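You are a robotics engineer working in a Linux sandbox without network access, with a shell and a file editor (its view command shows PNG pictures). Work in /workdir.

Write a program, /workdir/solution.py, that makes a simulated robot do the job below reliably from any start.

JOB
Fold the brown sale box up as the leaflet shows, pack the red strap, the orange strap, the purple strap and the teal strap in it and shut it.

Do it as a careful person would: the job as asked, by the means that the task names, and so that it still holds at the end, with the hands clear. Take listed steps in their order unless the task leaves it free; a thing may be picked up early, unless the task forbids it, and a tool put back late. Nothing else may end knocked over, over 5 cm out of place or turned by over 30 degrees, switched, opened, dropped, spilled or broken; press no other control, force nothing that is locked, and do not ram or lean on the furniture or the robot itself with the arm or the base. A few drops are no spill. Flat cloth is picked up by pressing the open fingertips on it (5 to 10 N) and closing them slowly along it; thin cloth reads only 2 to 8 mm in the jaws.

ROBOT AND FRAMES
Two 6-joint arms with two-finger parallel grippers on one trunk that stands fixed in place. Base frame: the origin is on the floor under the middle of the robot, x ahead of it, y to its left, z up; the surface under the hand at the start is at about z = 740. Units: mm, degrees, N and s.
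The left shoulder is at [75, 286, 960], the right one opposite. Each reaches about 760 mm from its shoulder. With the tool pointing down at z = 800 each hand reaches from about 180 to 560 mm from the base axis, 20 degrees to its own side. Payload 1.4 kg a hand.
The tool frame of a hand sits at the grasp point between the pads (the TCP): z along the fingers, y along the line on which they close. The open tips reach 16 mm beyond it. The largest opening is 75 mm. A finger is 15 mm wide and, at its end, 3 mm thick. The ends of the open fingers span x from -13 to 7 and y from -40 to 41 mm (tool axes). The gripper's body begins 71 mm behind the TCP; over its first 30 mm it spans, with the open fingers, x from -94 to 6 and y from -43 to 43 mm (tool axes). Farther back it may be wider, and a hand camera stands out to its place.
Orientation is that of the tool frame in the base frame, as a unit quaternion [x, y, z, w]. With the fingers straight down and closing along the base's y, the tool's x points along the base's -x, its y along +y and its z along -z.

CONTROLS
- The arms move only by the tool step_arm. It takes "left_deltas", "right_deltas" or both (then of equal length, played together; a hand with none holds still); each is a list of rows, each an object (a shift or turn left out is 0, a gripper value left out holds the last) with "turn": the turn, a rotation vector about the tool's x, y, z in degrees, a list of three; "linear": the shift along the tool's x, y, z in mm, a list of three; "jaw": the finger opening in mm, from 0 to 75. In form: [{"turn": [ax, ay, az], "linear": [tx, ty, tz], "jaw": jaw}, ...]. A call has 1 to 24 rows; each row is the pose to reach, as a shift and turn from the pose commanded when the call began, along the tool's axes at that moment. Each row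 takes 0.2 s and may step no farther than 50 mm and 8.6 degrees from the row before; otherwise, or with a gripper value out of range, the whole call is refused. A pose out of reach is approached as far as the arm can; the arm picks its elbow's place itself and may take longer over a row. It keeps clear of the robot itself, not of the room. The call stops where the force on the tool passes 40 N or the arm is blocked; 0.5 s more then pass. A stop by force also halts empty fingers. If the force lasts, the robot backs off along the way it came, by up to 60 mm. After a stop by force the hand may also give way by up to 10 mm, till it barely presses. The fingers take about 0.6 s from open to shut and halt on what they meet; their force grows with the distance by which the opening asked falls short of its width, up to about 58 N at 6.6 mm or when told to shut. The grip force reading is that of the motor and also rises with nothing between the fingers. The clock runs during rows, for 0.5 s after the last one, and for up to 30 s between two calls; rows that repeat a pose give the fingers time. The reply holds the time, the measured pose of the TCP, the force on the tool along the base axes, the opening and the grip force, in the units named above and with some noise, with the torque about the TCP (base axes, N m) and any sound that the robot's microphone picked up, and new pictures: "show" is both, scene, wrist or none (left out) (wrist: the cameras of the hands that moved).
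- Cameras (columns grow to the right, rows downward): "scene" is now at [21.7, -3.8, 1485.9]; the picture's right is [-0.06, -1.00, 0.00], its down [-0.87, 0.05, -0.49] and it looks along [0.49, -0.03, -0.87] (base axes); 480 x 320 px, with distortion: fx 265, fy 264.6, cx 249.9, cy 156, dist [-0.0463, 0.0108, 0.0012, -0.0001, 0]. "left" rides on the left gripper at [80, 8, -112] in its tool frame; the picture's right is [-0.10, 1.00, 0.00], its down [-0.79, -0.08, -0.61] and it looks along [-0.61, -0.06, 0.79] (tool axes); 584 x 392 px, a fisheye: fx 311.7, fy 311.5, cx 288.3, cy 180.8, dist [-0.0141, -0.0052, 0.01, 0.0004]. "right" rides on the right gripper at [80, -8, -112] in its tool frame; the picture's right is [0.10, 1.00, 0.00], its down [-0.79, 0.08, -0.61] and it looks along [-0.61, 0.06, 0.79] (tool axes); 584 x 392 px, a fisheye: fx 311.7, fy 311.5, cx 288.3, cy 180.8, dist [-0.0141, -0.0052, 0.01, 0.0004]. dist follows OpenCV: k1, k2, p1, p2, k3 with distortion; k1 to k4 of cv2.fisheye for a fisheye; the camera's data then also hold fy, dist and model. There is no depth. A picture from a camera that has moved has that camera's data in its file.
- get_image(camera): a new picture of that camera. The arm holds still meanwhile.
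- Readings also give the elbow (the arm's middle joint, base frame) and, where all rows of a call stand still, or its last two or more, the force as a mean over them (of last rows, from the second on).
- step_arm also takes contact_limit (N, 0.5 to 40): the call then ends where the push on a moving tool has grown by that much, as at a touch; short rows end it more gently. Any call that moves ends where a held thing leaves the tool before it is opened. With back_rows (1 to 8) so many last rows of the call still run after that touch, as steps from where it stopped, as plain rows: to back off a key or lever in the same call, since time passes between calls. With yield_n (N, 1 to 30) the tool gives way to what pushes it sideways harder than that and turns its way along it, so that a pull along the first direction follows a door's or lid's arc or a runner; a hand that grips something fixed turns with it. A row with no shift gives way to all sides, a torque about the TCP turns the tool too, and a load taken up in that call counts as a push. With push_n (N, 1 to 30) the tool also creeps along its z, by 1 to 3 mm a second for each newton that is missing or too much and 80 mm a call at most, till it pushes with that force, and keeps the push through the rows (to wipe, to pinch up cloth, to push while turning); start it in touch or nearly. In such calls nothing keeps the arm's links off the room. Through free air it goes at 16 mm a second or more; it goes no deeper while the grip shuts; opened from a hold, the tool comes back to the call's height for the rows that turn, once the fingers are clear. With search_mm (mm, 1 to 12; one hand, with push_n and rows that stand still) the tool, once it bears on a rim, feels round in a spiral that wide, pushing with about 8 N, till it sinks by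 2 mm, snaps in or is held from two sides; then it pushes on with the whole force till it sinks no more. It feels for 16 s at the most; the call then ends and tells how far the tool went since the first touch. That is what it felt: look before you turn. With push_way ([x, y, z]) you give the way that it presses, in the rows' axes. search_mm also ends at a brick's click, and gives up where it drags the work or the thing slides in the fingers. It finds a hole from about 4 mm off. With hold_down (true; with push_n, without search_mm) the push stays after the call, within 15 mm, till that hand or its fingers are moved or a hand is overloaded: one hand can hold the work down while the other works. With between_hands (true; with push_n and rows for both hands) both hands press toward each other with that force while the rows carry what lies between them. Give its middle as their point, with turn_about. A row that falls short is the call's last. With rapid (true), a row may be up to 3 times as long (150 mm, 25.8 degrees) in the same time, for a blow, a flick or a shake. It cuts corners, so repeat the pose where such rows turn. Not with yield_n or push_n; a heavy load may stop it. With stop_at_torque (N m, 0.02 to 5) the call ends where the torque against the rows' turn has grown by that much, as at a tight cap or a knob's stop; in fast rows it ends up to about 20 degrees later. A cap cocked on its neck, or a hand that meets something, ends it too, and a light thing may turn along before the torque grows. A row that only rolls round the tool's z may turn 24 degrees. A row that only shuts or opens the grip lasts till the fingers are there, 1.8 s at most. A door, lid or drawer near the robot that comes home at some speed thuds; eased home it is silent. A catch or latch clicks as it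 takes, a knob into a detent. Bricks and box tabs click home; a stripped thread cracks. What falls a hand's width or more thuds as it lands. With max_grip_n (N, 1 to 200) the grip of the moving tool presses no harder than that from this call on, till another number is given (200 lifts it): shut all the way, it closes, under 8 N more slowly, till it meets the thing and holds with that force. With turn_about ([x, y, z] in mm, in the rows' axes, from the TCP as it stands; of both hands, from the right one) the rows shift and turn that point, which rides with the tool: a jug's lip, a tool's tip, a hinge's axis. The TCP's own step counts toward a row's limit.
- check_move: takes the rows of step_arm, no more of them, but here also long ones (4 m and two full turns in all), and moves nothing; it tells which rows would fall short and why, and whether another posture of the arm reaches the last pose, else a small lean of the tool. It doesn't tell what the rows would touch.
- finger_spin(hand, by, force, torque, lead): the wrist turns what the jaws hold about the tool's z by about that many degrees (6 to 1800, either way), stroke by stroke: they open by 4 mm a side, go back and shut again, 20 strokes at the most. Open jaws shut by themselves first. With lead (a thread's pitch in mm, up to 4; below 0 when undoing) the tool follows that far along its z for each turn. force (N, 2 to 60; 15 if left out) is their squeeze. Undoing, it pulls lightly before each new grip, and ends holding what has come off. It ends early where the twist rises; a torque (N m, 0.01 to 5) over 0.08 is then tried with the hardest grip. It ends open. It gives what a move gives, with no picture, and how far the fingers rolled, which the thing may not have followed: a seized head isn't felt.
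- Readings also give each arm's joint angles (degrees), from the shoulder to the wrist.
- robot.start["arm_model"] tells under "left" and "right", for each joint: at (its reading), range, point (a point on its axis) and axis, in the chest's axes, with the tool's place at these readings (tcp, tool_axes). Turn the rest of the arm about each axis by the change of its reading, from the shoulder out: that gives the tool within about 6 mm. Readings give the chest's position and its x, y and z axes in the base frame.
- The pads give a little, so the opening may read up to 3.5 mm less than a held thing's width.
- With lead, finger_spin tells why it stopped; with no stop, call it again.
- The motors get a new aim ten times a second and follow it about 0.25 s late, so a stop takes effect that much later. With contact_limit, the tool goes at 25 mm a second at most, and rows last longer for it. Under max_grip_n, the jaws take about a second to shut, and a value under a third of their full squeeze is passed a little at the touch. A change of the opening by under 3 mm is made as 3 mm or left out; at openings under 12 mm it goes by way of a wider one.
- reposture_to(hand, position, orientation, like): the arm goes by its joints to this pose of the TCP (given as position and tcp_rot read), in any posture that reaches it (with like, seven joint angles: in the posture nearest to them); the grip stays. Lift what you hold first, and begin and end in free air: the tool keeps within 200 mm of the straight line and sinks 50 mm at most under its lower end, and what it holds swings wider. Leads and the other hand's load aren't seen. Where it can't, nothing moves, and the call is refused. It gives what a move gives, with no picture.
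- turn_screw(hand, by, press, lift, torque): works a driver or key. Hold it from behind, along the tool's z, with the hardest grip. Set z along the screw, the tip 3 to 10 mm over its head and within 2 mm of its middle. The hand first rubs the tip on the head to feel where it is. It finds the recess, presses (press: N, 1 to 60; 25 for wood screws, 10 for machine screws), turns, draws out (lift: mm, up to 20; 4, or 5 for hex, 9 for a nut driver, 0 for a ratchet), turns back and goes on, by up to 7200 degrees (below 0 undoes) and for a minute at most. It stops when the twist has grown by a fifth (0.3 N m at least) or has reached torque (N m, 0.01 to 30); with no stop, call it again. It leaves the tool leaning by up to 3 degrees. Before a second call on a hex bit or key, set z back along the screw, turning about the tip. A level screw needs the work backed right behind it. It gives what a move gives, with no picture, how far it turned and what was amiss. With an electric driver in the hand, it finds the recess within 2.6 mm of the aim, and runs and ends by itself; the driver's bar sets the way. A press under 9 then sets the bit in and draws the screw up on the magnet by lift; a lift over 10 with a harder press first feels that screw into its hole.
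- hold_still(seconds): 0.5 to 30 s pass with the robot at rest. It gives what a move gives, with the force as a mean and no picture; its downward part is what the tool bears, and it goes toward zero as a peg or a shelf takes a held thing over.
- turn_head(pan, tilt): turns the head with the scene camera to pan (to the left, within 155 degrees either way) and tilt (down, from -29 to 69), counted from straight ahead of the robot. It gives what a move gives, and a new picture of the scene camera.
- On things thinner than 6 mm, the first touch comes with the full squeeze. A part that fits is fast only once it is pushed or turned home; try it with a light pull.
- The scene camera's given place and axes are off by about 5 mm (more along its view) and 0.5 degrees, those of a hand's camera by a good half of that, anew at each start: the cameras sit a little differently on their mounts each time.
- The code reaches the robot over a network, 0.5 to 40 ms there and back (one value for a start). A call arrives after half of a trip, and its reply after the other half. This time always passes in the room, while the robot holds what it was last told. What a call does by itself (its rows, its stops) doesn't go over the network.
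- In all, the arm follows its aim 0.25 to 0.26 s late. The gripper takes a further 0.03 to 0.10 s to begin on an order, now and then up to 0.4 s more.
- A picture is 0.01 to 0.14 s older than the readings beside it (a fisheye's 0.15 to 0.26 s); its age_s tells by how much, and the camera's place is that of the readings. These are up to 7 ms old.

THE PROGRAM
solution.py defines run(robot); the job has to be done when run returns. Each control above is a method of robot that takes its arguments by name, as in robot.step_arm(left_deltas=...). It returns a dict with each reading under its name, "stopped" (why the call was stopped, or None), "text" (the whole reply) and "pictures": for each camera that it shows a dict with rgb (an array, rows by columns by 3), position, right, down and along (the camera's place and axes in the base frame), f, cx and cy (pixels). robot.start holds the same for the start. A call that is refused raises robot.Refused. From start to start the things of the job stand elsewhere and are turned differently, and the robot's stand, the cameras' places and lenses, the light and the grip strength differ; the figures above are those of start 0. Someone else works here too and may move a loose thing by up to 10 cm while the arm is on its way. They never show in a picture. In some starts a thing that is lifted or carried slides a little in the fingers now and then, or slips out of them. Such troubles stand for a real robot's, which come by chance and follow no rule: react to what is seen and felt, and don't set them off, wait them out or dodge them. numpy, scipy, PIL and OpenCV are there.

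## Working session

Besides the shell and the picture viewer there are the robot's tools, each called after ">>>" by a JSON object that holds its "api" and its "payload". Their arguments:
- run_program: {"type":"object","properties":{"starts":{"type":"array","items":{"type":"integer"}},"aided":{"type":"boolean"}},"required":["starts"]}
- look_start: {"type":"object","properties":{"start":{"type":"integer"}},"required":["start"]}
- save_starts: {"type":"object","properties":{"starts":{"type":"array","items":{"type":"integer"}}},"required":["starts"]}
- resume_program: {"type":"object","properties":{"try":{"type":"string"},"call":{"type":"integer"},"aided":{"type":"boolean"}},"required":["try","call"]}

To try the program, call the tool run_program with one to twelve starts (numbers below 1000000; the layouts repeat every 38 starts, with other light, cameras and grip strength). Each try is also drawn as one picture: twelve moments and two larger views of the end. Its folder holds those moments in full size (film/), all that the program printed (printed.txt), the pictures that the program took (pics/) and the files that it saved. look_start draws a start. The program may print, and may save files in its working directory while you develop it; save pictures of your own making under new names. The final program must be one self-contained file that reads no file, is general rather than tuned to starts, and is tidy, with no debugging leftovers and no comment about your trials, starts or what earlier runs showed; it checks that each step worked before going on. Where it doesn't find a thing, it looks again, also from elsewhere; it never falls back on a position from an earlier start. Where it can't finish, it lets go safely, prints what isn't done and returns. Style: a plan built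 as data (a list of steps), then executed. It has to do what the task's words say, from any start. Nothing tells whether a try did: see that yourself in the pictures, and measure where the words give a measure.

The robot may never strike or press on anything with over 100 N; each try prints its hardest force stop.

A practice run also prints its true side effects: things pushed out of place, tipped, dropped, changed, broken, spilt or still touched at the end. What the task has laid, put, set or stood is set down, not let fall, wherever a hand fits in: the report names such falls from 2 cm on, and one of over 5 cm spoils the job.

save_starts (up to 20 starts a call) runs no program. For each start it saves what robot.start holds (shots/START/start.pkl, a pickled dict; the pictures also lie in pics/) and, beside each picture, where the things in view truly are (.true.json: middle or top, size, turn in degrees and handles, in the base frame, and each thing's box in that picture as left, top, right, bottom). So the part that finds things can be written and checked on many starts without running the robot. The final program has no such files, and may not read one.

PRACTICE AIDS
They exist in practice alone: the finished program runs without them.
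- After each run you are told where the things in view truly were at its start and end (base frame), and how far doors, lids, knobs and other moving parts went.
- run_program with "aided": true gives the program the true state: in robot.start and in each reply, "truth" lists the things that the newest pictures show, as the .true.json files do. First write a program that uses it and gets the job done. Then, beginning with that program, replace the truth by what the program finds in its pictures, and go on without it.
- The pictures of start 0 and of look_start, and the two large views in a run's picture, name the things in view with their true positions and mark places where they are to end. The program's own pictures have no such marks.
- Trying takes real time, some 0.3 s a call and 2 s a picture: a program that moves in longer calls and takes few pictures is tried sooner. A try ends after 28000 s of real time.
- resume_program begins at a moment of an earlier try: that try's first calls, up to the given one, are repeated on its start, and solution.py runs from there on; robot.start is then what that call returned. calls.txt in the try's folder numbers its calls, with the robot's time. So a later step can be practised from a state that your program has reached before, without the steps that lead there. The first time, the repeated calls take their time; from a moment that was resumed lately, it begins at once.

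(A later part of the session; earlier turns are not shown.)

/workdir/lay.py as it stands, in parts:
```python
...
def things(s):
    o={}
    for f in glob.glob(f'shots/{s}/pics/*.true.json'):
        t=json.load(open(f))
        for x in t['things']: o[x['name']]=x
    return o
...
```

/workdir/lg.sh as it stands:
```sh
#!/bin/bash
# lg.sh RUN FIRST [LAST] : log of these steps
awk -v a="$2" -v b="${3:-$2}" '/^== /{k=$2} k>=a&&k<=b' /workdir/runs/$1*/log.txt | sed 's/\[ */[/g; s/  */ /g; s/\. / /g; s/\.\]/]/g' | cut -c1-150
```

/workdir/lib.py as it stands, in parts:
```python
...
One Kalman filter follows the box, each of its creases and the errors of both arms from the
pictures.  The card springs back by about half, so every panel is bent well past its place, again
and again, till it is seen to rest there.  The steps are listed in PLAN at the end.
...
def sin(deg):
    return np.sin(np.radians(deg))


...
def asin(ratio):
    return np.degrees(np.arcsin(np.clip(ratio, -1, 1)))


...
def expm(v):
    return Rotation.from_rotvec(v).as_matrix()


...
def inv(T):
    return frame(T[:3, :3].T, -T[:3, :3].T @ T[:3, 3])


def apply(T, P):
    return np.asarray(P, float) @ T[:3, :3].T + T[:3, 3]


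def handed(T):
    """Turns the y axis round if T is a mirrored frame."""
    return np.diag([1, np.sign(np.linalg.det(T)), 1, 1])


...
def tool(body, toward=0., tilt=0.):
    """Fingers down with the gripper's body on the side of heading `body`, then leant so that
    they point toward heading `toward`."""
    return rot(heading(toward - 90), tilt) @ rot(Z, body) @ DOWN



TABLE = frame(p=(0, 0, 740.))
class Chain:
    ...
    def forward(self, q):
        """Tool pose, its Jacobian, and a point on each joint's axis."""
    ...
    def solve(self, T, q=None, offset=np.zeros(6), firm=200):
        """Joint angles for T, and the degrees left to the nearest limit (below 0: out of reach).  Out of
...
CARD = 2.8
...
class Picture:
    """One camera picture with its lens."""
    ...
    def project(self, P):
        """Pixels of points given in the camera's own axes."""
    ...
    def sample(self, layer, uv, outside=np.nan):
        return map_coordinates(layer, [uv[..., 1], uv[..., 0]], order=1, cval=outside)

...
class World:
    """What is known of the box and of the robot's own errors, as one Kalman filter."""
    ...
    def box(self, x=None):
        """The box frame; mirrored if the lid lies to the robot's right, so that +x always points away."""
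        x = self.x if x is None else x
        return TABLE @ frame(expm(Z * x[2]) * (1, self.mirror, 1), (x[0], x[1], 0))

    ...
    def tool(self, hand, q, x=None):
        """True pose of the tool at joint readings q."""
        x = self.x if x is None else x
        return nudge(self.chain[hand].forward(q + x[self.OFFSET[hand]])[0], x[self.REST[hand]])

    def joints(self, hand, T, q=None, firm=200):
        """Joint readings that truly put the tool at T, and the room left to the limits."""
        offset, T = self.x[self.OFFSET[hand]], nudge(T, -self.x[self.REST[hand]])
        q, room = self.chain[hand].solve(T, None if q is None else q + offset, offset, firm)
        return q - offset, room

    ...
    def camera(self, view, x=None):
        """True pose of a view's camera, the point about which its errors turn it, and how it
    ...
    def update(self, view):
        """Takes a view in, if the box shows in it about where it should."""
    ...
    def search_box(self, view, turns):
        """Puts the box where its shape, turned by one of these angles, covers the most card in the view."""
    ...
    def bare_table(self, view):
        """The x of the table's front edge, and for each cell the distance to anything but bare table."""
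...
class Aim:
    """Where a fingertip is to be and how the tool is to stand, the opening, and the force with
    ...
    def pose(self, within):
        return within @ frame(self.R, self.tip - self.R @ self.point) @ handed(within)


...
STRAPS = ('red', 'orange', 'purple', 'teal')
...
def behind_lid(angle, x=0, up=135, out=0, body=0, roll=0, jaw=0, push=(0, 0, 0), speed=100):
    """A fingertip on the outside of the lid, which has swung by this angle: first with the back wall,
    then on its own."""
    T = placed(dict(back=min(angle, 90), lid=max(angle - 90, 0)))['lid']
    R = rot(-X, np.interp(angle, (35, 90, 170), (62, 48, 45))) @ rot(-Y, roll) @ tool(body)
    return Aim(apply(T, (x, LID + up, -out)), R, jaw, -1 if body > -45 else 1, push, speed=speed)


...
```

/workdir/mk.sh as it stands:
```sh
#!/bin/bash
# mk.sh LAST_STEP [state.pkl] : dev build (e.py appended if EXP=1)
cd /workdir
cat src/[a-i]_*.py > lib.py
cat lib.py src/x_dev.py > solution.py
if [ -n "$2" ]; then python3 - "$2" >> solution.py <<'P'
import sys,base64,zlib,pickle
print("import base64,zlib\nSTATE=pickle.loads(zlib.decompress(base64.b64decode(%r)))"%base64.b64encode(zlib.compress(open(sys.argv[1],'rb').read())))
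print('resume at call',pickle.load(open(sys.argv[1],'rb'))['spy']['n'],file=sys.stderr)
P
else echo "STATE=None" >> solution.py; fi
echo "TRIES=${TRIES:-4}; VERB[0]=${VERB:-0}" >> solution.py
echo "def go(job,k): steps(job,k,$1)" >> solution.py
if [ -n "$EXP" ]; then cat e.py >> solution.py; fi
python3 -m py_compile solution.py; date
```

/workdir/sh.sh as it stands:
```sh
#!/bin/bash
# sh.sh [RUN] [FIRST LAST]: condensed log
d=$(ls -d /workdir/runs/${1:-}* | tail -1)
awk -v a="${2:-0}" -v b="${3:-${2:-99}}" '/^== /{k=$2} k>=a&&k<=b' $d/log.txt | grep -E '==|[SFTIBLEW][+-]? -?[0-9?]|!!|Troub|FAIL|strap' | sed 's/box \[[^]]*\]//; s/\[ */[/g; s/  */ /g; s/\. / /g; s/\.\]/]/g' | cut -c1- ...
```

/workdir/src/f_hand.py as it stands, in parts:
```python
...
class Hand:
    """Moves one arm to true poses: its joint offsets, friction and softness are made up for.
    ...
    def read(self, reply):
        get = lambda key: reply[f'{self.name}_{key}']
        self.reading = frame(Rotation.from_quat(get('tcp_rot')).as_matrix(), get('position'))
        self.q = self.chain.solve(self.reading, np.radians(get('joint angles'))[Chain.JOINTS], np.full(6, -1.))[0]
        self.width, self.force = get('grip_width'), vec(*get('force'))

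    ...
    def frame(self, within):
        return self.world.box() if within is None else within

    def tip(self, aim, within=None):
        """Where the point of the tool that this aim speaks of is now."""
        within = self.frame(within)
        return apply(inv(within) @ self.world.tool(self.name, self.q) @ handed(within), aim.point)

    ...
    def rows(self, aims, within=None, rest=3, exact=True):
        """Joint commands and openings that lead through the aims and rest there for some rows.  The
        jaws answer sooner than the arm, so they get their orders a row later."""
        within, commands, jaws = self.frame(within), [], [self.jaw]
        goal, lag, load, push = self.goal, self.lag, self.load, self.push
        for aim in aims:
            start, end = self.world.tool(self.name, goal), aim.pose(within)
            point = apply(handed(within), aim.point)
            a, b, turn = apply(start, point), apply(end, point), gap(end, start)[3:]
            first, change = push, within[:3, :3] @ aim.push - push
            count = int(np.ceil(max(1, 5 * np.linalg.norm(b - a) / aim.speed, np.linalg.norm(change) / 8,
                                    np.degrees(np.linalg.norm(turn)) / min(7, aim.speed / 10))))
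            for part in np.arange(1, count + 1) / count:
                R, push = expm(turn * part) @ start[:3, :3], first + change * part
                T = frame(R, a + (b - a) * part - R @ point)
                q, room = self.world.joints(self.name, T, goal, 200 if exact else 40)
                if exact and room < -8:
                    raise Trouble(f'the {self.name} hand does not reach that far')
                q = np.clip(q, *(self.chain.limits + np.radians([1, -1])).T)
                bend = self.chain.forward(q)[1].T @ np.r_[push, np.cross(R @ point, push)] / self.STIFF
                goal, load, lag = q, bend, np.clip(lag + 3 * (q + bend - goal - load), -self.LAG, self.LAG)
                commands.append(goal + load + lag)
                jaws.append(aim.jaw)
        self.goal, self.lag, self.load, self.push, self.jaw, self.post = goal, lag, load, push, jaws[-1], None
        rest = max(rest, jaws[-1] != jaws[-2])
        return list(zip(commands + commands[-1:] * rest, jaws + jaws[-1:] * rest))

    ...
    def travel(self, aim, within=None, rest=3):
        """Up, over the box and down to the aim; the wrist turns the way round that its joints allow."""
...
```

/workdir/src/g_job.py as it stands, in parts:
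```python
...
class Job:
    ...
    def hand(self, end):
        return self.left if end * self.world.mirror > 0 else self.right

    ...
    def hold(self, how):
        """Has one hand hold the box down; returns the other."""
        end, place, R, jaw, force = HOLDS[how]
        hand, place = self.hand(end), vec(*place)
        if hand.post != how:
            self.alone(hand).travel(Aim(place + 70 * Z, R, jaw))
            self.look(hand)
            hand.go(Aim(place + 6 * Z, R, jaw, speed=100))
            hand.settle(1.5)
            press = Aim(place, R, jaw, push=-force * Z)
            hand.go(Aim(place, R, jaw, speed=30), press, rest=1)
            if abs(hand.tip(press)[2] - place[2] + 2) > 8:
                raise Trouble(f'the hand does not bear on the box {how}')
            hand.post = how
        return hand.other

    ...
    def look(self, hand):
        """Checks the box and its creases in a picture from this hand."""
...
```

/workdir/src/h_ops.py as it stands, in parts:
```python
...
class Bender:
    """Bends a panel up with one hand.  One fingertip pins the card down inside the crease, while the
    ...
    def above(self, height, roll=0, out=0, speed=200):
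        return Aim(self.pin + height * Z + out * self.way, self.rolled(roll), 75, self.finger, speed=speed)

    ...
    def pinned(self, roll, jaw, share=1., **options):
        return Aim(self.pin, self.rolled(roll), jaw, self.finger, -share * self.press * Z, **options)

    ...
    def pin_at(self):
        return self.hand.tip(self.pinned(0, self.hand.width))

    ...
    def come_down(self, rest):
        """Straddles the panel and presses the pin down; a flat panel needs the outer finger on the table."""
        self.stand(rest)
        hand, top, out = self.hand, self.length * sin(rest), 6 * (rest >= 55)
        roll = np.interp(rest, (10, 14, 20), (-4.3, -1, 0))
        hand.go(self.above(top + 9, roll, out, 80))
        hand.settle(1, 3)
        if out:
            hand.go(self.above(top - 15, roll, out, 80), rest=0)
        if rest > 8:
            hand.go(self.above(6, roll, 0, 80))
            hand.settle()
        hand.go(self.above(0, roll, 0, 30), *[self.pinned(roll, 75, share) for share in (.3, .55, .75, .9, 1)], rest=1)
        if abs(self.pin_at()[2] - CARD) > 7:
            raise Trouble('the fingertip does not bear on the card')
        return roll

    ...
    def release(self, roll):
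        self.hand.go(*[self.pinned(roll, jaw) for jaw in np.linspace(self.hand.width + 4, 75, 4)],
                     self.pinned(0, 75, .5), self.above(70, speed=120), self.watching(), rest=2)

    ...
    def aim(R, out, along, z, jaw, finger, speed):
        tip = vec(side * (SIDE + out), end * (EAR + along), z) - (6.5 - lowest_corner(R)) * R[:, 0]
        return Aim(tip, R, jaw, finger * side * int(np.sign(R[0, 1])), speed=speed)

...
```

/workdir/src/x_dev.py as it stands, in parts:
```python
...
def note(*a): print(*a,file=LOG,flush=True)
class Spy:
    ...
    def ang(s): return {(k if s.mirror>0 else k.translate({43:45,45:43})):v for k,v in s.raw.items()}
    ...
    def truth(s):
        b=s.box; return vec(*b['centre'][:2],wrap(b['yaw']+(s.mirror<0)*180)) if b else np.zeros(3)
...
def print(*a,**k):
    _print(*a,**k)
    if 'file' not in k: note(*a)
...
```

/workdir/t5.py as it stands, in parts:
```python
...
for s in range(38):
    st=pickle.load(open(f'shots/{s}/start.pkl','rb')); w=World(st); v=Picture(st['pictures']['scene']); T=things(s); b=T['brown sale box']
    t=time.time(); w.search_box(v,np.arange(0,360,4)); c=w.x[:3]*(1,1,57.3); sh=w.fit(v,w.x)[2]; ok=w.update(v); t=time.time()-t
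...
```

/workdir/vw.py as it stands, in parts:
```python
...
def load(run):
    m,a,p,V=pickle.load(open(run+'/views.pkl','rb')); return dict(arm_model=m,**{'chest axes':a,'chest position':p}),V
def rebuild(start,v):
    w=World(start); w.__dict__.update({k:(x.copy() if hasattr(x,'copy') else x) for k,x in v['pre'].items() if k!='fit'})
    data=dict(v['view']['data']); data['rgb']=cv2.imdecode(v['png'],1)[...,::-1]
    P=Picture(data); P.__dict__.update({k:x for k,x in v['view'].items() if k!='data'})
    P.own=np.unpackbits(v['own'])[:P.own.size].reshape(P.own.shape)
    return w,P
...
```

```bash
cd /workdir && ./sh.sh 106_start10 0 12 | head -120 | awk '/== 3/{p=1} /== 4/{p=0} /== 8/{p=1} /== 9/{p=0} /== 10/{p=1} p||/^==/'; ./lg.sh 106_start10 12 | head -40
```

```text
== 0 find the box and the straps | call 0 t0 
== 1 move the straps out of the way | call 26 t46 edge 307.0 work [397 90 0]
== 2 slide the blank within reach | call 40 t72 
== 3 fold the far side up | call 60 t103 
 76 l d[-6.1 -0.3 -5 ] F[1 1 21] w50 g0 S+ 17
 v17 l 0.98/0.99 err [-6.1 -2.3 -1.9] S+ 17(17) 
 86 l d[4.4 0.2 -4.7] F[6 -1 18] w47 g4 S+ 68
 87 l d[0.3 -5.9 -2.9] F[-8 -3 -0] w75 g0 S+ 32
 v18 l 1.00/1.00 err [-4.5 -2.4 -1.7] S+ 34(32) 
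 !! stop 93 stopped in row 3 (left hand): the force on the tool passed its limit at 40 l [495.7, 130.1, 758.9] F[-0.4, 0.0, 0.2]
Trouble in "fold the far side up": stopped in row 3 (left hand): the force on the tool passed its limit at 40 N (the readings are from after the stop)
 v19 s 0.99/0.99 err [-4.6 -5.5 -1.8] S+ 46(32) 
 v20 r 0.89 err [-6.9 -4.1 -1.8] | off: S+ 41(32)
 v21 l 1.00 err [-2.9 -5.8 -2.1] | off: S+ 39(32)
 118 l d[5.7 4.6 -6.1] F[7 0 18] w15 g0 S+ 125
 120 l d[0.3 -1.8 -1.2] F[-7 -3 0] w75 g0 S+ 68
 v22 l 0.99/0.98 err [2 -5.4 -1.6] S+ 77(68) 
 124 l d[-4.5 -2.9 -1.1] F[7 1 4] w0 g38 BE+ -2 S+ 137 FE+ -2
 125 l d[-9.5 -3.1 -7.1] F[6 -0 20] w0 g37 BE+ -20 S+ 146 FE+ -20
 126 l d[0.8 -3.2 -2.6] F[5 2 -0] w75 g0 BE+ -6 S+ 82 FE+ -6
 v23 l 0.94/0.87 err [-2.9 -7.4 -2.1] S+ 84(82) FE+ -3(-6) BE+ -4(-6) 
 130 l d[0.4 -1.3 0.3] F[5 -0 5] w0 g34 BE+ -10 S+ 140 FE+ -9
 131 l d[-4.9 -1.7 -6.5] F[5 -0 26] w0 g35 BE+ -28 S+ 149 FE+ -28
 132 l d[3.4 -0.5 3.2] F[-2 -1 2] w74 g0 BE+ -11 S+ 86 FE+ -11
 v24 l 1.00/0.97 err [-4.6 -5.8 -1.6] S+ 86(86) FE+ -10(-11) BE+ -11(-11) 
== 4 fold the near side up | call 133 t252 
== 5 crease the top of the front wall | call 223 t450 
== 6 turn the far back ear in | call 307 t667 
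== 7 turn the near back ear in | call 319 t698 
== 8 turn the far front ear in | call 327 t717 
 339 l d[-0 -3 1] F[-2 -2 0] w66 g0 T 13 S+ 87 FE+ 92
 340 l d[0.6 -1.7 1.1] F[-5 1 0] w66 g0 FE+ 45
 341 l d[-0.9 -3 -1.2] F[-4 -2 0] w15 g0 S+ 89 FE+ 163
 342 l d[0.1 -1.2 -2 ] F[0 -0 -2] w51 g0 S+ 85 FE+ 87
 v52 l 0.68/0.71 err [-5.3 -5.5 -0.1] S+ 88(85) FE+ ?(87) 
 v53 l 0.72/0.72 err [-5.2 -5.6 -0.1] FE+ ?(87) 
Trouble in "turn the far front ear in": the front ear+ panel does not show
 v54 s 0.98/0.97 err [-6.9 -8.1 -1 ] FE+ 73(87) 
 v55 r 0.92 err [-7 -6.5 -1.3] | off: FE+ 74(87)
 v56 l 0.70 err [-7.6 -8.3 -0.9] | off: FE+ 74(87)
 358 l d[-1 -3.1 -1.7] F[-1 -2 -1] w15 g1 S+ 90 FE+ 163
 359 l d[0.2 -1.6 -0 ] F[1 0 -2] w52 g0 S+ 85 FE+ 92
 v57 l 0.74/0.74 err [-6 -5.8 -0.3] S+ 88(85) FE+ ?(92) 
 v58 l 0.73/0.73 err [-5.8 -5.9 -0.3] FE+ ?(92) 
Trouble in "turn the far front ear in": the front ear+ panel does not show
 v59 s 0.98/0.98 err [-7.1 -8.1 -1 ] FE+ 81(92) 
 v60 r 0.90 err [-7.9 -6.5 -1.1] | off: FE+ 82(92)
 v61 l 0.72 err [-8 -8.3 -0.9] | off: FE+ 82(92)
== 9 turn the near front ear in | call 372 t825 
== 12 roll the front wall over the ears and lock it | call 389 t864 
 v66 r 0.94 box [409.5 88.4 0.8] err [-8.5 -7.6 -1.2] | off: FE+ 82(92)
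 395 r d[-6.1 2.2 -6.7] F[2 -2 19] w74 g0 
 !! stop 396 stopped in row 11 (left hand): the arm was blocked; the commanded pose is n l [357.8, 319.9, 885.3] F[-1.0, -0.9, -0.7]
 !! stop 397 stopped (left hand): the arm was blocked; the commanded pose is now the mea l [376.7, 308.2, 869.9] F[6.1, 1.8, -0.4]
 !! stop 399 stopped in row 4 (left hand): the arm was blocked; the commanded pose is no l [386.7, 299.7, 861.6] F[3.2, 0.0, 0.1]
Trouble in "roll the front wall over the ears and lock it": stopped in row 4 (left hand): the arm was blocked; the commanded pose is now the measured 
 v67 s 0.98 box [410.5 87.1 1 ] err [-7.5 -9.9 -1 ] | off: FE+ 82(92)
 v68 r 0.97 box [410.2 88.3 0.8] err [-7.8 -8.7 -1.2] | off: FE+ 83(92)
 412 r d[-6.6 2.2 -7.2] F[3 -2 21] w74 g0 
 !! stop 413 stopped in row 11 (left hand): the arm was blocked; the commanded pose is n l [352.8, 322.8, 889.4] F[3.5, 1.9, -0.6]
 !! stop 414 stopped (left hand): the arm was blocked; the commanded pose is now the mea l [356.0, 319.9, 886.3] F[2.6, 1.3, -0.5]
 !! stop 416 stopped in row 4 (left hand): the arm was blocked; the commanded pose is no l [362.3, 312.5, 880.0] F[1.5, 0.1, 1.6]
Trouble in "roll the front wall over the ears and lock it": stopped in row 4 (left hand): the arm was blocked; the commanded pose is now the measured 
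 v69 s 0.98 box [410.5 88.3 1 ] err [-7.5 -9.7 -2 ] | off: FE+ 83(92)
 v70 r 0.96 box [410 89.6 0.9] err [-8 -8.4 -2.1] | off: FE+ 83(92)
 428 r d[-8.1 4.9 -7.3] F[1 -1 21] w74 g0 
 !! stop 429 stopped in row 10 (left hand): the arm was blocked; the commanded pose is n l [347.3, 326.7, 892.6] F[2.5, 1.2, -0.2]
 !! stop 430 stopped (left hand): the arm was blocked; the commanded pose is now the mea l [366.4, 313.3, 878.5] F[-0.5, -1.1, 0.0]
 v71 l 0.96 box [408.9 93.2 1.7] err [-9.1 -5.8 -1.3] | off: FE+ 83(92)
 !! stop 435 stopped in row 2 (left hand): the arm was blocked (forearm on something out l [411.2, 288.2, 777.1] F[3.4, -0.5, -1.7]
 !! stop 436 stopped (left hand): the arm was blocked (forearm on something outside); th l [414.6, 288.4, 772.8] F[0.3, -1.5, -0.1]
 441 l d[-41.6 60.1 20.8] F[1 1 2] w49 g0 
 442 l d[-41.5 56.8 19.1] F[3 -0 -1] w49 g0 
 443 l d[-38.3 52 18.7] F[-0 -1 -1] w45 g0 
 444 l d[-35.6 47.5 22.6] F[-2 -2 -0] w40 g0 
 445 l d[-30.9 41 25.4] F[-3 -6 3] w36 g0 
 446 l d[-25.8 33.9 32.6] F[-2 -8 5] w32 g0 
 447 l d[-23.8 34 45.7] F[-3 -10 11] w28 g0 
Trouble in "roll the front wall over the ears and lock it": the inner wall does not go down
 v72 s 0.99/0.99 box [410.5 89.4 1.2] err [-7.5 -8.6 -1.8] F 6(0) T ?(13) I ?(0) | off: FE+ 83(92)
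 v73 r 1.00/1.00 box [410.2 91 1.1] err [-7.8 -7 -1.9] T ?(13) I ?(0) | off: F 6(0) FE+ 83(92)
 458 r d[-7.6 3.3 -7.6] F[0 -1 20] w74 g0 
 v74 l 0.83/0.83 box [410.4 89.9 1.4] err [-7.6 -8.1 -1.6] T ?(13) I ?(0) | off: F 6(0) FE+ 83(92)
 !! stop 462 stopped in row 3 (left hand): the arm was blocked (forearm on something out l [407.9, 286.5, 773.6] F[0.3, -1.5, -0.4]
 !! stop 463 stopped (left hand): the arm was blocked (forearm on something outside); th l [410.8, 286.5, 769.5] F[0.6, -1.4, -0.5]
 468 l d[-54.7 65.9 50.9] F[1 -14 16] w49 g0 
 469 l d[-54.5 62.1 58 ] F[3 -15 18] w49 g0 
 470 l d[-53.1 56.4 63.1] F[-2 -14 18] w44 g0 
 471 l d[-52.9 55.1 72.1] F[-2 -12 24] w40 g0 
```

```bash
cd /workdir && cat > cut.py <<'P'
import sys,glob,cv2,numpy as np
# cut.py RUN... : the two large end views of each run, stacked and shrunk
ims=[cv2.imread(glob.glob('runs/%s*/film.png'%r)[0])[600:] for r in sys.argv[1:]]
cv2.imwrite('tmp.png',np.vstack(ims))
P
cat > fr.py <<'P'
import sys,glob,cv2,numpy as np
# fr.py RUN:FRAME ... : film frames side by side
ims=[cv2.imread(sorted(glob.glob('runs/%s*/film/*'%a.split(':')[0]))[int(a.split(':')[1])]) for a in sys.argv[1:]]
ims+=[ims[0]*0]*(len(ims)%2)
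cv2.imwrite('tmp.png',np.vstack([np.hstack(ims[i:i+2]) for i in range(0,len(ims),2)]))
P
python3 fr.py 106_start0:11 106_start9:11 106_start10:11 106_start23:11
```

```text
(no output)
```

View /workdir/tmp.png

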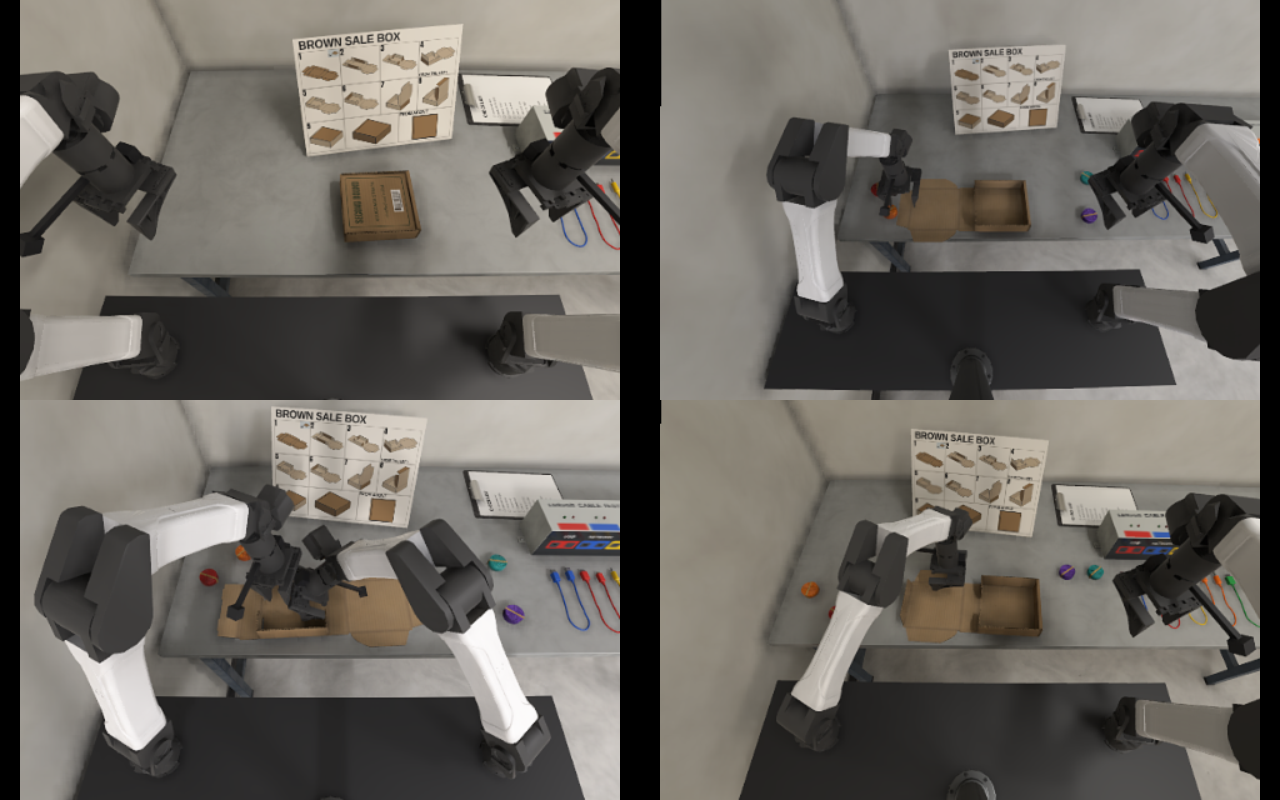

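```bash
cd /workdir && cat lay.py; python3 - <<'P'
from lib import *
import pickle
from lay import things
import collections
ims=[];seen={}
for s in range(38):
    T=things(s); st=pickle.load(open(f'shots/{s}/start.pkl','rb')); w=World(st); v=Picture(st['pictures']['scene'])
    w.search_box(v,np.arange(0,360,4)); w.update(v)
    edge=w.bare_table(v)[0]
    import lib
    G=np.stack(np.meshgrid(np.arange(200,900,6.),np.arange(-100,900,6.),[0],indexing='ij'),-1)[:,:,0]
    pts=apply(inv(w.camera(v)[0])@TABLE,G); uv=v.project(pts)
    im=np.stack([v.sample(v.rgb[...,k],uv,0) for k in range(3)],-1)[::-1,::-1]
    im=np.uint8(np.clip(im*1.3,0,255))[...,::-1].copy()
    cv2.putText(im,str(s),(3,12),0,.45,(0,255,255),1)
    for y in (400,500,600): cv2.line(im,(int((900-y)/6),108),(int((900-y)/6),116),(0,0,255),1)
    ims.append(im)
    print(s,int(edge),[int(c) for c in T['blue cable']['centre'][:2]] if 'blue cable' in T else None,max(int(T[c+' strap']['centre'][1]) for c in STRAPS),end=' | ')
ims+=[ims[0]*0]*2
cv2.imwrite('tmp.png',np.vstack([np.hstack(ims[i:i+8]) for i in range(0,40,8)]))
P
```

```text
from lib import *
import glob
import json
def things(s):
    o={}
    for f in glob.glob(f'shots/{s}/pics/*.true.json'):
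        t=json.load(open(f))
        for x in t['things']: o[x['name']]=x
    return o
if __name__=='__main__':
    t=json.load(open('shots/4/pics/000_scene.true.json')); print([k for k in t])
    ims=[]
    for s in range(38):
        T=things(s); im=np.full((200,300,3),255,np.uint8)
        px=lambda p:np.round(np.c_[150-np.asarray(p)[...,1].ravel()/4,220-np.asarray(p)[...,0].ravel()/4]).astype(np.int32)
        b=T['brown sale box']; B=frame(rot(Z,b['yaw']),(*b['centre'][:2],0))
        for n in NAMES: cv2.fillPoly(im,[px(apply(B,[(*c,0) for c in PANELS[n][3]]))],(90,140,190) if n!='base' else (40,80,130))
        C=frame(rot(Z,0 if abs(b['yaw'])<90 else 180),(np.clip(b['centre'][0]-50,385,460),b['centre'][1],0))
        for n in NAMES: cv2.polylines(im,[px(apply(C,[(*c,0) for c in PANELS[n][3]]))],True,(0,160,0))
        for n,c in (('red',(0,0,220)),('orange',(0,140,255)),('purple',(160,0,130)),('teal',(140,140,0))): cv2.circle(im,tuple(map(int,px(T[n+' strap']['centre'])[0])),6,c,-1)
        for n in T:
            if 'blue' in n or 'cable' in n: cv2.circle(im,tuple(map(int,px(T[n]['centre'])[0])),3,(0,0,0),-1)
        cv2.line(im,(0,170),(300,170),(0,0,0)); cv2.rectangle(im,(0,0),(299,199),(128,128,128))
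        cv2.putText(im,'%d: %d,%d,%d'%(s,*b['centre'][:2],b['yaw']),(3,192),0,.5,(0,0,0),1); ims.append(im)
    from mont import mont
    mont(ims,6,'v/a.png')
0 265 None 346 | 1 313 None 357 | 2 313 None 448 | 3 211 None 338 | 4 223 None 344 | 5 223 None 370 | 6 247 None 378 | 7 310 None 447 | 8 211 None 312 | 9 307 [419, -655] 287 | 10 307 None 278 | 11 349 None 296 | 12 352 None 323 | 13 217 None 317 | 14 307 None 345 | 15 268 None 367 | 16 316 None 369 | 17 322 [420, -505] 519 | 18 256 None 395 | 19 220 None 349 | 20 313 [420, -555] 363 | 21 307 None 422 | 22 313 None 446 | 23 307 [420, -505] 497 | 24 370 None 458 | 25 313 [419, -555] 394 | 26 307 None 377 | 27 316 None 330 | 28 214 None 417 | 29 217 None 471 | 30 319 None 375 | 31 313 None 271 | 32 268 [370, -555] 413 | 33 256 None 443 | 34 265 None 440 | 35 205 None 330 | 36 313 None 327 | 37 259 None 326 | 
```

View /workdir/tmp.png

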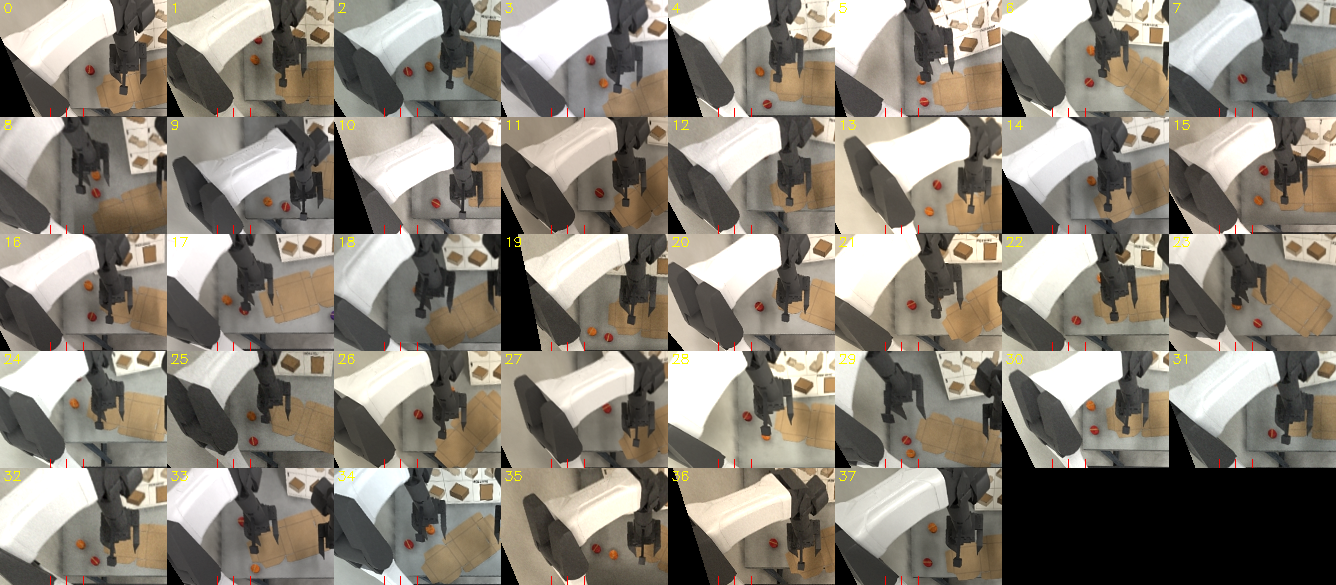

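```bash
cd /workdir && cat > t8.py <<'P'
from vw import *
np.set_printoptions(precision=0,suppress=True,linewidth=200)
def world(p):
    st=pickle.load(open(p,'rb')); w=World(st['start']); w.__dict__.update(st['w']); return w,st
w,st=world('runs/106_start10/s12.pkl')
def pts(w,hand,T):
    q,r=w.joints(hand,T); T,_,P=w.chain[hand].forward(q+w.x[w.OFFSET[hand]]); return np.r_[P[2:].ravel(),T[:3,3]],round(r)
shut=lambda y,z: Aim((0,y,z),tool(0,90,45),0,1)
for y,z in ((-212,50),(-208,8),(-180,3),(-170,40)): print(y,z,*pts(w,'left',shut(y,z).pose(w.box())))
T=shut(-212,50).pose(w.box())
for p in ((357.8,319.9,885.3),(411.2,288.2,777.1),(386.7,299.7,861.6)):
    T[:3,3]=p; q,r=w.chain['left'].solve(T); print('stop',w.chain['left'].forward(q)[2][2:].ravel())
w,st=world('runs/101_start1/s17.pkl')
for a in (Aim((0,330,110),behind_lid(0).R,0),Aim((0,320,40),behind_lid(0).R,0),behind_lid(12)): print(*pts(w,'left',a.pose(w.box())))
print('park',*pts(w,'left',Aim((240,340,240),tool(-20),75).pose(TABLE)))
P
python3 t8.py; grep -n "elbow" runs/106_start10/calls.txt | head -2; python3 - <<'P'
import pickle,cv2,numpy as np
from vw import *
ims=[]
for run in ('106_start10','106_start9','106_start23','106_start0'):
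    start,V=load('runs/'+run); w,P=rebuild(start,V[0]); w.x=V[0]['x']
    G=np.stack(np.meshgrid(np.arange(100,900,2.5),np.arange(100,900,2.5),[0],indexing='ij'),-1)[:,:,0]
    uv=P.project(apply(inv(w.camera(P)[0])@TABLE,G))
    im=np.uint8(np.clip(np.stack([P.sample(P.rgb[...,k],uv,0) for k in range(3)],-1)[::-1,::-1]*1.3,0,255))[...,::-1].copy()
    for y in (400,500,600): cv2.line(im,(int((900-y)/2.5),305),(int((900-y)/2.5),320),(0,0,255),1)
    ims.append(im)
cv2.imwrite('tmp.png',np.hstack(ims))
P
```

```text
-212 50 [ 272.  369. 1129.  474.  433.  991.  490.  439.  909.  454.  402.  895.  411.  309.  802.] 28
-208 8 [ 287.  371. 1109.  473.  429.  949.  490.  434.  867.  454.  398.  853.  411.  305.  760.] 35
-180 3 [ 288.  355. 1114.  470.  399.  945.  492.  404.  864.  455.  370.  848.  412.  277.  755.] 41
-170 40 [ 272.  346. 1136.  468.  388.  982.  492.  393.  902.  455.  360.  885.  412.  267.  792.] 38
stop [ 213.  362. 1181.  424.  448. 1072.  435.  452.  989.  400.  413.  978.]
stop [ 280.  359. 1123.  471.  411.  967.  491.  416.  885.  454.  381.  870.]
stop [ 236.  356. 1167.  449.  424. 1050.  465.  429.  968.  429.  393.  954.]
[ 265.  343. 1144.  471.  386. 1005.  483.  389.  922.  447.  350.  919.  405.  234.  857.] 23
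[ 292.  343. 1113.  469.  375.  936.  484.  378.  853.  447.  340.  849.  405.  224.  787.] 27
[ 285.  311. 1126.  452.  318.  937.  487.  320.  861.  448.  287.  847.  406.  171.  786.] 26
park [  33.  297. 1220.  284.  325. 1236.  323.  330. 1162.  283.  325. 1127.  241.  340.  996.] 5
```

View /workdir/tmp.png

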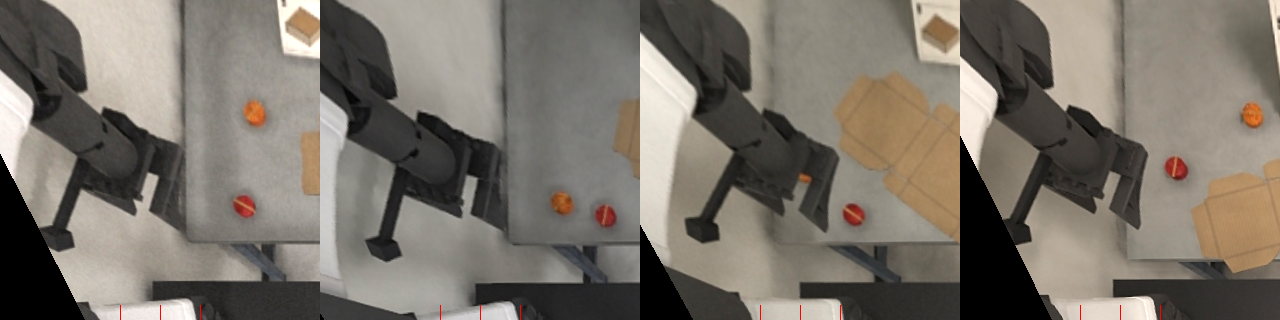

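```bash
cd /workdir && sed -n 92,109p runs/106_start9/calls.txt; sed -n 86,94p runs/106_start10/calls.txt; ./sh.sh 106_start10 4 5 | head -70
```

```text
92 167.7 s step_arm
93 167.7 s get_image
94 169.7 s step_arm
95 170.8 s step_arm
96 172.0 s step_arm
97 173.1 s step_arm
98 175.2 s step_arm
99 181.4 s step_arm
100 185.3 s step_arm
101 189.4 s step_arm
102 189.5 s get_image
103 191.5 s step_arm
104 192.7 s step_arm
105 193.8 s step_arm
106 194.9 s step_arm
107 196.5 s step_arm
108 197.5 s step_arm
109 198.2 s reposture_to
86 159.5 s step_arm
87 163.7 s step_arm
88 163.7 s get_image
89 165.9 s step_arm
90 167.1 s step_arm
91 168.2 s step_arm
92 169.8 s step_arm
93 170.8 s step_arm
94 171.5 s reposture_to
== 4 fold the near side up | call 133 t252 
 140 l d[1.8 0.3 -1.9] F[-3 -1 19] w54 g0 S- 4
 v26 l 1.00/1.00 err [-5.1 -10.5 -1.5] S- 3(4) 
 149 l d[-2.8 -0.4 -2.3] F[-4 -1 19] w53 g0 S- 9
 v27 l 1.00/1.00 err [-5.1 -9.8 -1.6] S- 9(9) 
 !! stop 159 stopped in row 19 (left hand): the held thing left the tool; the commanded 
 162 l d[-11.8 -0.8 -2 ] F[-5 -2 18] w52 g0 S- 25
 v28 l 1.00/1.00 err [-3.9 -9.8 -1.7] S- 26(25) 
 !! stop 173 stopped in row 18 (left hand): the held thing left the tool; the commanded 
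 176 l d[-22.4 -0.6 -2 ] F[-7 -1 17] w44 g0 S- 32
 v29 l 1.00/1.00 err [-4.5 -9.9 -1.7] S- 32(32) 
 187 l d[-6.4 0.9 -2.6] F[-1 -0 19] w60 g6 S- 42
 188 l d[-16.1 0.5 -2.3] F[-3 1 18] w38 g0 S- 91
 189 l d[-0.1 1 1 ] F[2 3 -0] w75 g0 S- 49
 v30 l 1.00/1.00 err [-4.6 -9.7 -1.7] S- 48(49) 
 198 l d[-5.8 -0.1 -2.5] F[-1 -1 19] w60 g1 S- 58
 199 l d[-7.6 -0.4 -2.2] F[-3 -0 17] w20 g4 S- 135
 !! stop 200 stopped in row 2 (left hand): the held thing left the tool; the commanded p
 203 l d[-12 -1.1 -2.6] F[-2 1 18] w17 g0 box+8+1+0° S- 122
 204 l d[-0.4 -0 1.1] F[3 2 -1] w75 g0 box+8+1+0° S- 71
 v31 l 0.97/0.89 err [-9.9 -5.7 -2 ] S- 76(71) 
 208 l d[0.8 -1.2 2.6] F[-7 -1 5] w0 g45 BE- -4 FE- -4 S- 138
 209 l d[1 0.1 -1.9] F[-3 -0 22] w0 g45 BE- -22 FE- -22 S- 147
 210 l d[0 -0.4 0.5] F[1 1 -1] w75 g0 BE- -8 FE- -7 S- 83
 v32 l 0.95/1.00 err [-6.4 -7.9 -1.3] S- 82(83) FE- ?(-7) BE- -7(-8) 
 214 l d[-1.6 -1.3 2.4] F[-9 -1 6] w0 g46 BE- -12 FE- -11 S- 141
 215 l d[-1.8 -0.3 -2.8] F[-5 -0 27] w0 g47 BE- -32 FE- -32 S- 150
 216 l d[0.9 -0 0.5] F[2 1 -0] w75 g0 BE- -13 FE- -13 S- 87
 v33 l 1.00/0.97 err [-5.8 -9.2 -1.3] S- 83(87) FE- -3(-13) BE- -13(-13) 
 220 l d[-0.7 -0.6 2.1] F[-9 -1 5] w0 g15 BE- -17 FE- -17 S- 143
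 221 l d[-0.9 0.5 -3.5] F[-4 0 28] w0 g15 BE- -40 FE- -39 S- 152
 222 l d[1.3 -0.1 -0.2] F[1 2 -0] w74 g0 BE- -18 FE- -18 S- 89
 v34 l 0.98/0.98 err [-5.7 -8.7 -1.4] S- 86(89) FE- ?(-18) BE- -18(-18) 
== 5 crease the top of the front wall | call 223 t450 
 v35 l 0.89/0.90 err [-7.7 -4.7 -1 ] FE- -19(-18) 
 v36 l 1.00/0.90 err [-7.9 -5.8 -1.1] T -0(0) 
 v37 l 0.99/0.90 err [-8.2 -6.4 -1.5] T -0(0) 
 248 l d[1 -1.1 -0.3] F[-1 -2 19] w53 g0 T 4
 v38 l 0.99/0.89 err [-8.9 -6.2 -1.6] T 2(4) 
 v39 l 0.99/0.94 err [-8.3 -6.3 -1.5] T 4(5) 
 265 l d[1.3 -2.2 -0.4] F[-2 -1 19] w54 g0 T 7
 v40 l 1.00/0.95 err [-9 -5.7 -1.5] T 6(7) 
 274 l d[0.9 -2.3 -0.7] F[-2 -2 20] w57 g0 box+0-3+0° T 30 I 13
 275 l d[1.9 -0.8 -1.8] F[4 0 -1] w75 g0 box+0-3+0° T 9 I -1
 v41 l 1.00/0.95 err [-8.4 -5.6 -1.4] T 8(9) 
 282 l d[1 -2.5 -0.8] F[-1 -2 20] w57 g0 T 34 I 13
 283 l d[2.8 -1.7 -1.3] F[3 1 -0] w75 g0 T 12 I -1
 v42 l 1.00/0.94 err [-8.2 -6 -1.3] T 11(12) 
 v43 l 1.00/0.94 err [-8.8 -5.7 -1.2] T 12(13) 
 304 l d[1.5 -5.6 -3 ] F[-1 -0 21] w66 g13 box+0+3+1° T 13
 305 l d[1.8 -4.9 -0.9] F[-2 -1 18] w55 g0 T 15
 v44 l 1.00/0.93 err [-8.9 -6.2 -1.9] T 15(15) 
```

```bash
cd /workdir && python3 - <<'P'
s=open('src/f_hand.py').read()
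old=s[s.index("            first, change = push,"):s.index("                T = frame(R, a +")]
new='''            first, change, touches = push, within[:3, :3] @ aim.push - push, not push.any()
            count = int(np.ceil(max(1, np.linalg.norm(change) / (3.5 if touches else 8),
                                    5 * np.linalg.norm(b - a) / aim.speed,
                                    np.degrees(np.linalg.norm(turn)) / min(7, aim.speed / 10))))
            for part in np.arange(1, count + 1) / count:
                R, push = expm(turn * part) @ start[:3, :3], first + change * part ** (1 + touches)
'''
s=s.replace(old,new); open('src/f_hand.py','w').write(s)
s=open('src/h_ops.py').read()
s=s.replace("hand.go(self.above(0, roll, 0, 30), *[self.pinned(roll, 75, share) for share in (.3, .55, .75, .9, 1)], rest=1)","hand.go(self.above(0, roll, 0, 30), self.pinned(roll, 75, .85), self.pinned(roll, 75), rest=1)")
s=s.replace("if abs(self.pin_at()[2] - CARD) > 7:","if not -13 < self.pin_at()[2] - CARD < 6:")
open('src/h_ops.py','w').write(s)
s=open('src/g_job.py').read()
s=s.replace("if abs(hand.tip(press)[2] - place[2] + 2) > 8:","if not -13 < hand.tip(press)[2] - place[2] < 6:")
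open('src/g_job.py','w').write(s)
P
cat > e.py <<'P'
def go(job,k):
    S=job.robot; hand=job.hold('by the lid')
    def rep(b,tag):
        w=hand.width; a=b.pinned(0,w); T=inv(job.world.box())@job.world.tool(hand.name,hand.q)@handed(job.world.box())
        pin=apply(T,(1.2,b.finger*w/2,16)); out=apply(T,(1.2,-b.finger*w/2,16)); G=job.world.box()[:3,:3].T@hand.force
        note('  %s w%.1f g%.1f pin %.1f z%.1f out %.1f z%.1f F%.0f,%.0f A%.1f box%s'%(tag,w,S.last[hand.name+'_grasp_force'],(pin-b.crease)@b.way,pin[2],(out-b.crease)@b.way,out[2],G@b.way,G[2],S.ang[b.name],S.truth()[:2]))
    Hand.go=_go
    for grip,press,push,order in ((11,19,0,40),(12,27,0,0),(14,27,3,40)):
        note('var',grip,press,push,order)
        b=Bender(hand,'side-',-30,90,44); b.press=press; hand.travel(b.above(70)); job.look(hand)
        first=b.come_down(0); rep(b,'down')
        span=b.inside+b.length-2
        hand.go(b.pinned(first,order,span=span),max_grip_n=grip); rep(b,'grip')
        b.inside,b.pin[:2]=hand.width+1.5-b.length,b.pin_at()[:2]
        angle=lambda roll: roll+asin((2+b.inside*sin(roll))/b.length); w0=hand.width
        for roll in (0,5,10,15,20):
            span=min(w0,b.span(roll,angle(roll))-2); a=b.pinned(roll,order,span=span,speed=30); a.push=a.push-push*b.way
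            hand.go(a,rest=1); rep(b,'r%d/%.1f'%(roll,span))
        b.release(20); rep(b,'rest')
P
EXP=1 TRIES=1 ./mk.sh 4 runs/106_start10/s04.pkl
```

```text
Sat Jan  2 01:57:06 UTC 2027resume at call 133
```

>>> {"api": "resume_program", "payload": {"try": "106_start10", "call": 133, "aided": true}}

```text
start 10: the program ran to its end; ended at 332 s after 39 calls; force stops 1, the hardest at 40 N; side effects: sale box lid is still touched; picture: runs/107_start10/film.png
truly, at the start (base frame, mm): brown sale box middle [486.0, -52.0, 741.0], turned -178.0 degrees; red strap middle [370.0, 278.0, 750.0], turned -118.0 degrees; brown sale box inside top [486.0, -54.0, 743.0], turned -178.0 degrees; orange strap middle [595.0, 251.0, 750.0], turned 139.0 degrees; purple strap middle [395.0, -474.0, 750.0], turned 54.0 degrees; teal strap middle [559.0, -474.0, 750.0], turned -100.0 degrees; brown sale box right lid wing middle [396.0, -275.0, 741.0], turned to 0.0 degrees (shut 90.0, open 0.0); brown sale box right back ear middle [383.0, -165.0, 741.0], turned to 0.0 degrees (shut 90.0, open 0.0); brown sale box right front ear middle [377.0, 58.0, 741.0], turned to -0.0 degrees (shut 90.0, open 0.0); brown sale box right side middle [380.0, -55.0, 741.0], turned to 0.0 degrees (shut 90.0, open 0.0); brown sale box lid middle [492.0, -269.0, 741.0], turned to 0.0 degrees (shut 90.0, open 0.0); brown sale box back wall middle [489.0, -163.0, 741.0], turned to -0.0 degrees (shut 90.0, open 0.0); brown sale box front wall middle [483.0, 59.0, 741.0], turned to -0.0 degrees (shut 90.0, open 0.0); brown sale box wall top middle [482.0, 87.0, 741.0], turned to -0.0 degrees (shut 90.0, open 0.0); brown sale box lid flap middle [495.0, -370.0, 741.0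], turned to 0.0 degrees (shut 90.0, open 0.0); brown sale box inner wall middle [481.0, 115.0, 741.0], turned to 0.0 degrees (shut 90.0, open 0.0)
truly, at the end (base frame, mm): brown sale box middle [403.0, 98.0, 742.0], turned -178.0 degrees; red strap middle [509.0, 338.0, 750.0], turned -111.0 degrees; brown sale box inside top [403.0, 97.0, 743.0], turned -178.0 degrees; orange strap middle [595.0, 251.0, 750.0], turned 139.0 degrees; brown sale box back wall middle [407.0, -13.0, 741.0], turned to -0.0 degrees (shut 90.0, open 0.0); brown sale box lid middle [410.0, -119.0, 741.0], turned to 0.0 degrees (shut 90.0, open 0.0); brown sale box right side middle [299.0, 95.0, 751.0], turned to 23.2 degrees (shut 90.0, open 0.0); brown sale box left back ear middle [495.0, -9.0, 766.0], turned to -11.0 degrees (shut 90.0, open 0.0); brown sale box right back ear middle [303.0, -15.0, 751.0], turned to 0.6 degrees (shut 90.0, open 0.0); brown sale box left lid wing middle [506.0, -119.0, 742.0], turned to 0.1 degrees (shut 90.0, open 0.0); brown sale box right lid wing middle [314.0, -125.0, 742.0], turned to 0.1 degrees (shut 90.0, open 0.0); brown sale box right front ear middle [296.0, 208.0, 751.0], turned to 0.0 degrees (shut 90.0, open 0.0); brown sale box lid flap middle [413.0, -220.0, 742.0], turned to 0.0 degrees (shut 90.0, open 0.0); brown sale box left side middle [486.0, 101.0, 766.0], turned to 86.3 degrees (shut 90.0, open 0.0); brown sale box front wall middle [400.0, 210.0, 742.0], turned to 0.2 degrees (shut 90.0, open 0.0); brown sale box wall top middle [399.0, 238.0, 742.0], turned to -0.0 degrees (shut 90.0, open 0.0)
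truly, parts that move: brown sale box right lid wing turns from 90 (shut) to 0 (open) degrees: 0 at the start, 0 to 0.1 on the way, 0.1 at the end; brown sale box right back ear turns from 90 (shut) to 0 (open) degrees: 0 at the start, 0 to 0.6 on the way, 0.6 at the end; brown sale box right front ear turns from 90 (shut) to 0 (open) degrees: -0 at the start, -0 to -0 on the way, 0 at the end; brown sale box right side turns from 90 (shut) to 0 (open) degrees: 0 at the start, 0 to 52.1 on the way, 23.2 at the end; brown sale box lid turns from 90 (shut) to 0 (open) degrees: 0 at the start, 0 to 0 on the way, 0 at the end; brown sale box back wall turns from 90 (shut) to 0 (open) degrees: -0 at the start, -0 to -0 on the way, -0 at the end; brown sale box front wall turns from 90 (shut) to 0 (open) degrees: -0 at the start, -0 to 0.2 on the way, 0.2 at the end; brown sale box wall top turns from 90 (shut) to 0 (open) degrees: -0 at the start, -0 to -0 on the way, -0 at the end
```

```bash
cd /workdir && cut -c1-150 $(ls -d runs/* | tail -1)/log.txt
```

```text
var 11 19 0 40
  v0 l 0.99 box [397.4  89.5   0.4] err [-5.6 -9.5 -1.6]   
  down w74.9 g1.3 pin -16.7 z0.4 out 58.1 z-4.1 F-1,21 A0.0 box[403.  99.]
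  grip w68.0 g11.4 pin -16.4 z0.4 out 51.5 z-3.4 F3,20 A0.8 box[403.  99.]
  r0/67.5 w68.0 g10.8 pin -16.3 z0.6 out 51.7 z0.6 F3,18 A3.9 box[403.  99.]
  r5/67.3 w67.7 g8.3 pin -17.0 z0.9 out 50.5 z6.2 F3,18 A10.5 box[403.  99.]
  r10/66.8 w64.8 g9.7 pin -15.1 z0.8 out 48.8 z11.7 F3,20 A17.5 box[403.  99.]
  r15/66.1 w61.6 g6.4 pin -12.6 z1.0 out 46.8 z17.2 F2,18 A24.0 box[403.  99.]
  r20/65.3 w55.1 g5.7 pin -7.5 z1.2 out 44.0 z21.0 F4,19 A28.2 box[403.  99.]
  rest w74.9 g0.1 pin 39.0 z72.4 out 113.9 z72.7 F-2,-0 A9.0 box[403.  98.]
var 12 27 0 0
  v1 l 0.95 box [398.6  86.5   0.5] err [ -4.4 -11.5  -1.5]  | off: S- -0(9)
  down w74.9 g0.1 pin -13.1 z-3.9 out 61.7 z-7.5 F-1,26 A9.0 box[403.  98.]
  grip w69.8 g12.6 pin -16.2 z-2.0 out 53.5 z-5.8 F3,26 A9.0 box[403.  98.]
  r0/69.3 w69.8 g11.2 pin -17.4 z-0.8 out 52.3 z-1.4 F2,25 A13.3 box[403.  98.]
  r5/69.1 w68.8 g11.3 pin -18.4 z-0.5 out 50.2 z4.8 F2,26 A21.0 box[403.  98.]
  r10/68.6 w68.0 g10.8 pin -19.2 z-0.3 out 48.0 z10.4 F3,25 A28.2 box[403.  98.]
  r15/67.8 w66.6 g9.2 pin -19.5 z-0.3 out 45.2 z15.6 F2,26 A35.5 box[403.  98.]
  r20/66.9 w65.2 g11.1 pin -20.1 z-0.5 out 41.5 z20.8 F1,26 A43.6 box[403.  98.]
  rest w74.9 g0.1 pin 39.3 z72.0 out 114.2 z72.2 F-3,0 A18.0 box[403.  98.]
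var 14 27 3 40
  v2 l 0.89 box [398.5  83.4   0.6] err [ -4.5 -14.6  -1.4]  | off: S- -0(18)
  down w74.9 g1.3 pin -13.3 z-3.9 out 61.6 z-7.6 F0,26 A18.0 box[403.  98.]
  grip w67.3 g11.0 pin -15.4 z-1.6 out 51.8 z-5.1 F3,28 A18.0 box[403.  98.]
  r0/66.8 w67.0 g8.9 pin -19.0 z-0.2 out 48.0 z-2.2 F6,26 A20.9 box[403.  98.]
  r5/66.6 w65.9 g10.8 pin -19.3 z-0.0 out 46.4 z4.6 F4,26 A29.8 box[403.  98.]
  r10/66.1 w64.4 g12.6 pin -19.6 z0.0 out 44.0 z10.0 F5,26 A37.8 box[403.  98.]
  r15/65.5 w61.9 g8.6 pin -19.0 z0.0 out 41.1 z14.8 F5,27 A45.1 box[403.  98.]
  r20/64.6 w58.3 g9.0 pin -17.9 z-0.3 out 37.2 z18.6 F4,27 A52.1 box[403.  98.]
  rest w74.9 g0.1 pin 39.8 z72.5 out 114.7 z72.3 F-1,-1 A23.2 box[403.  98.]
```

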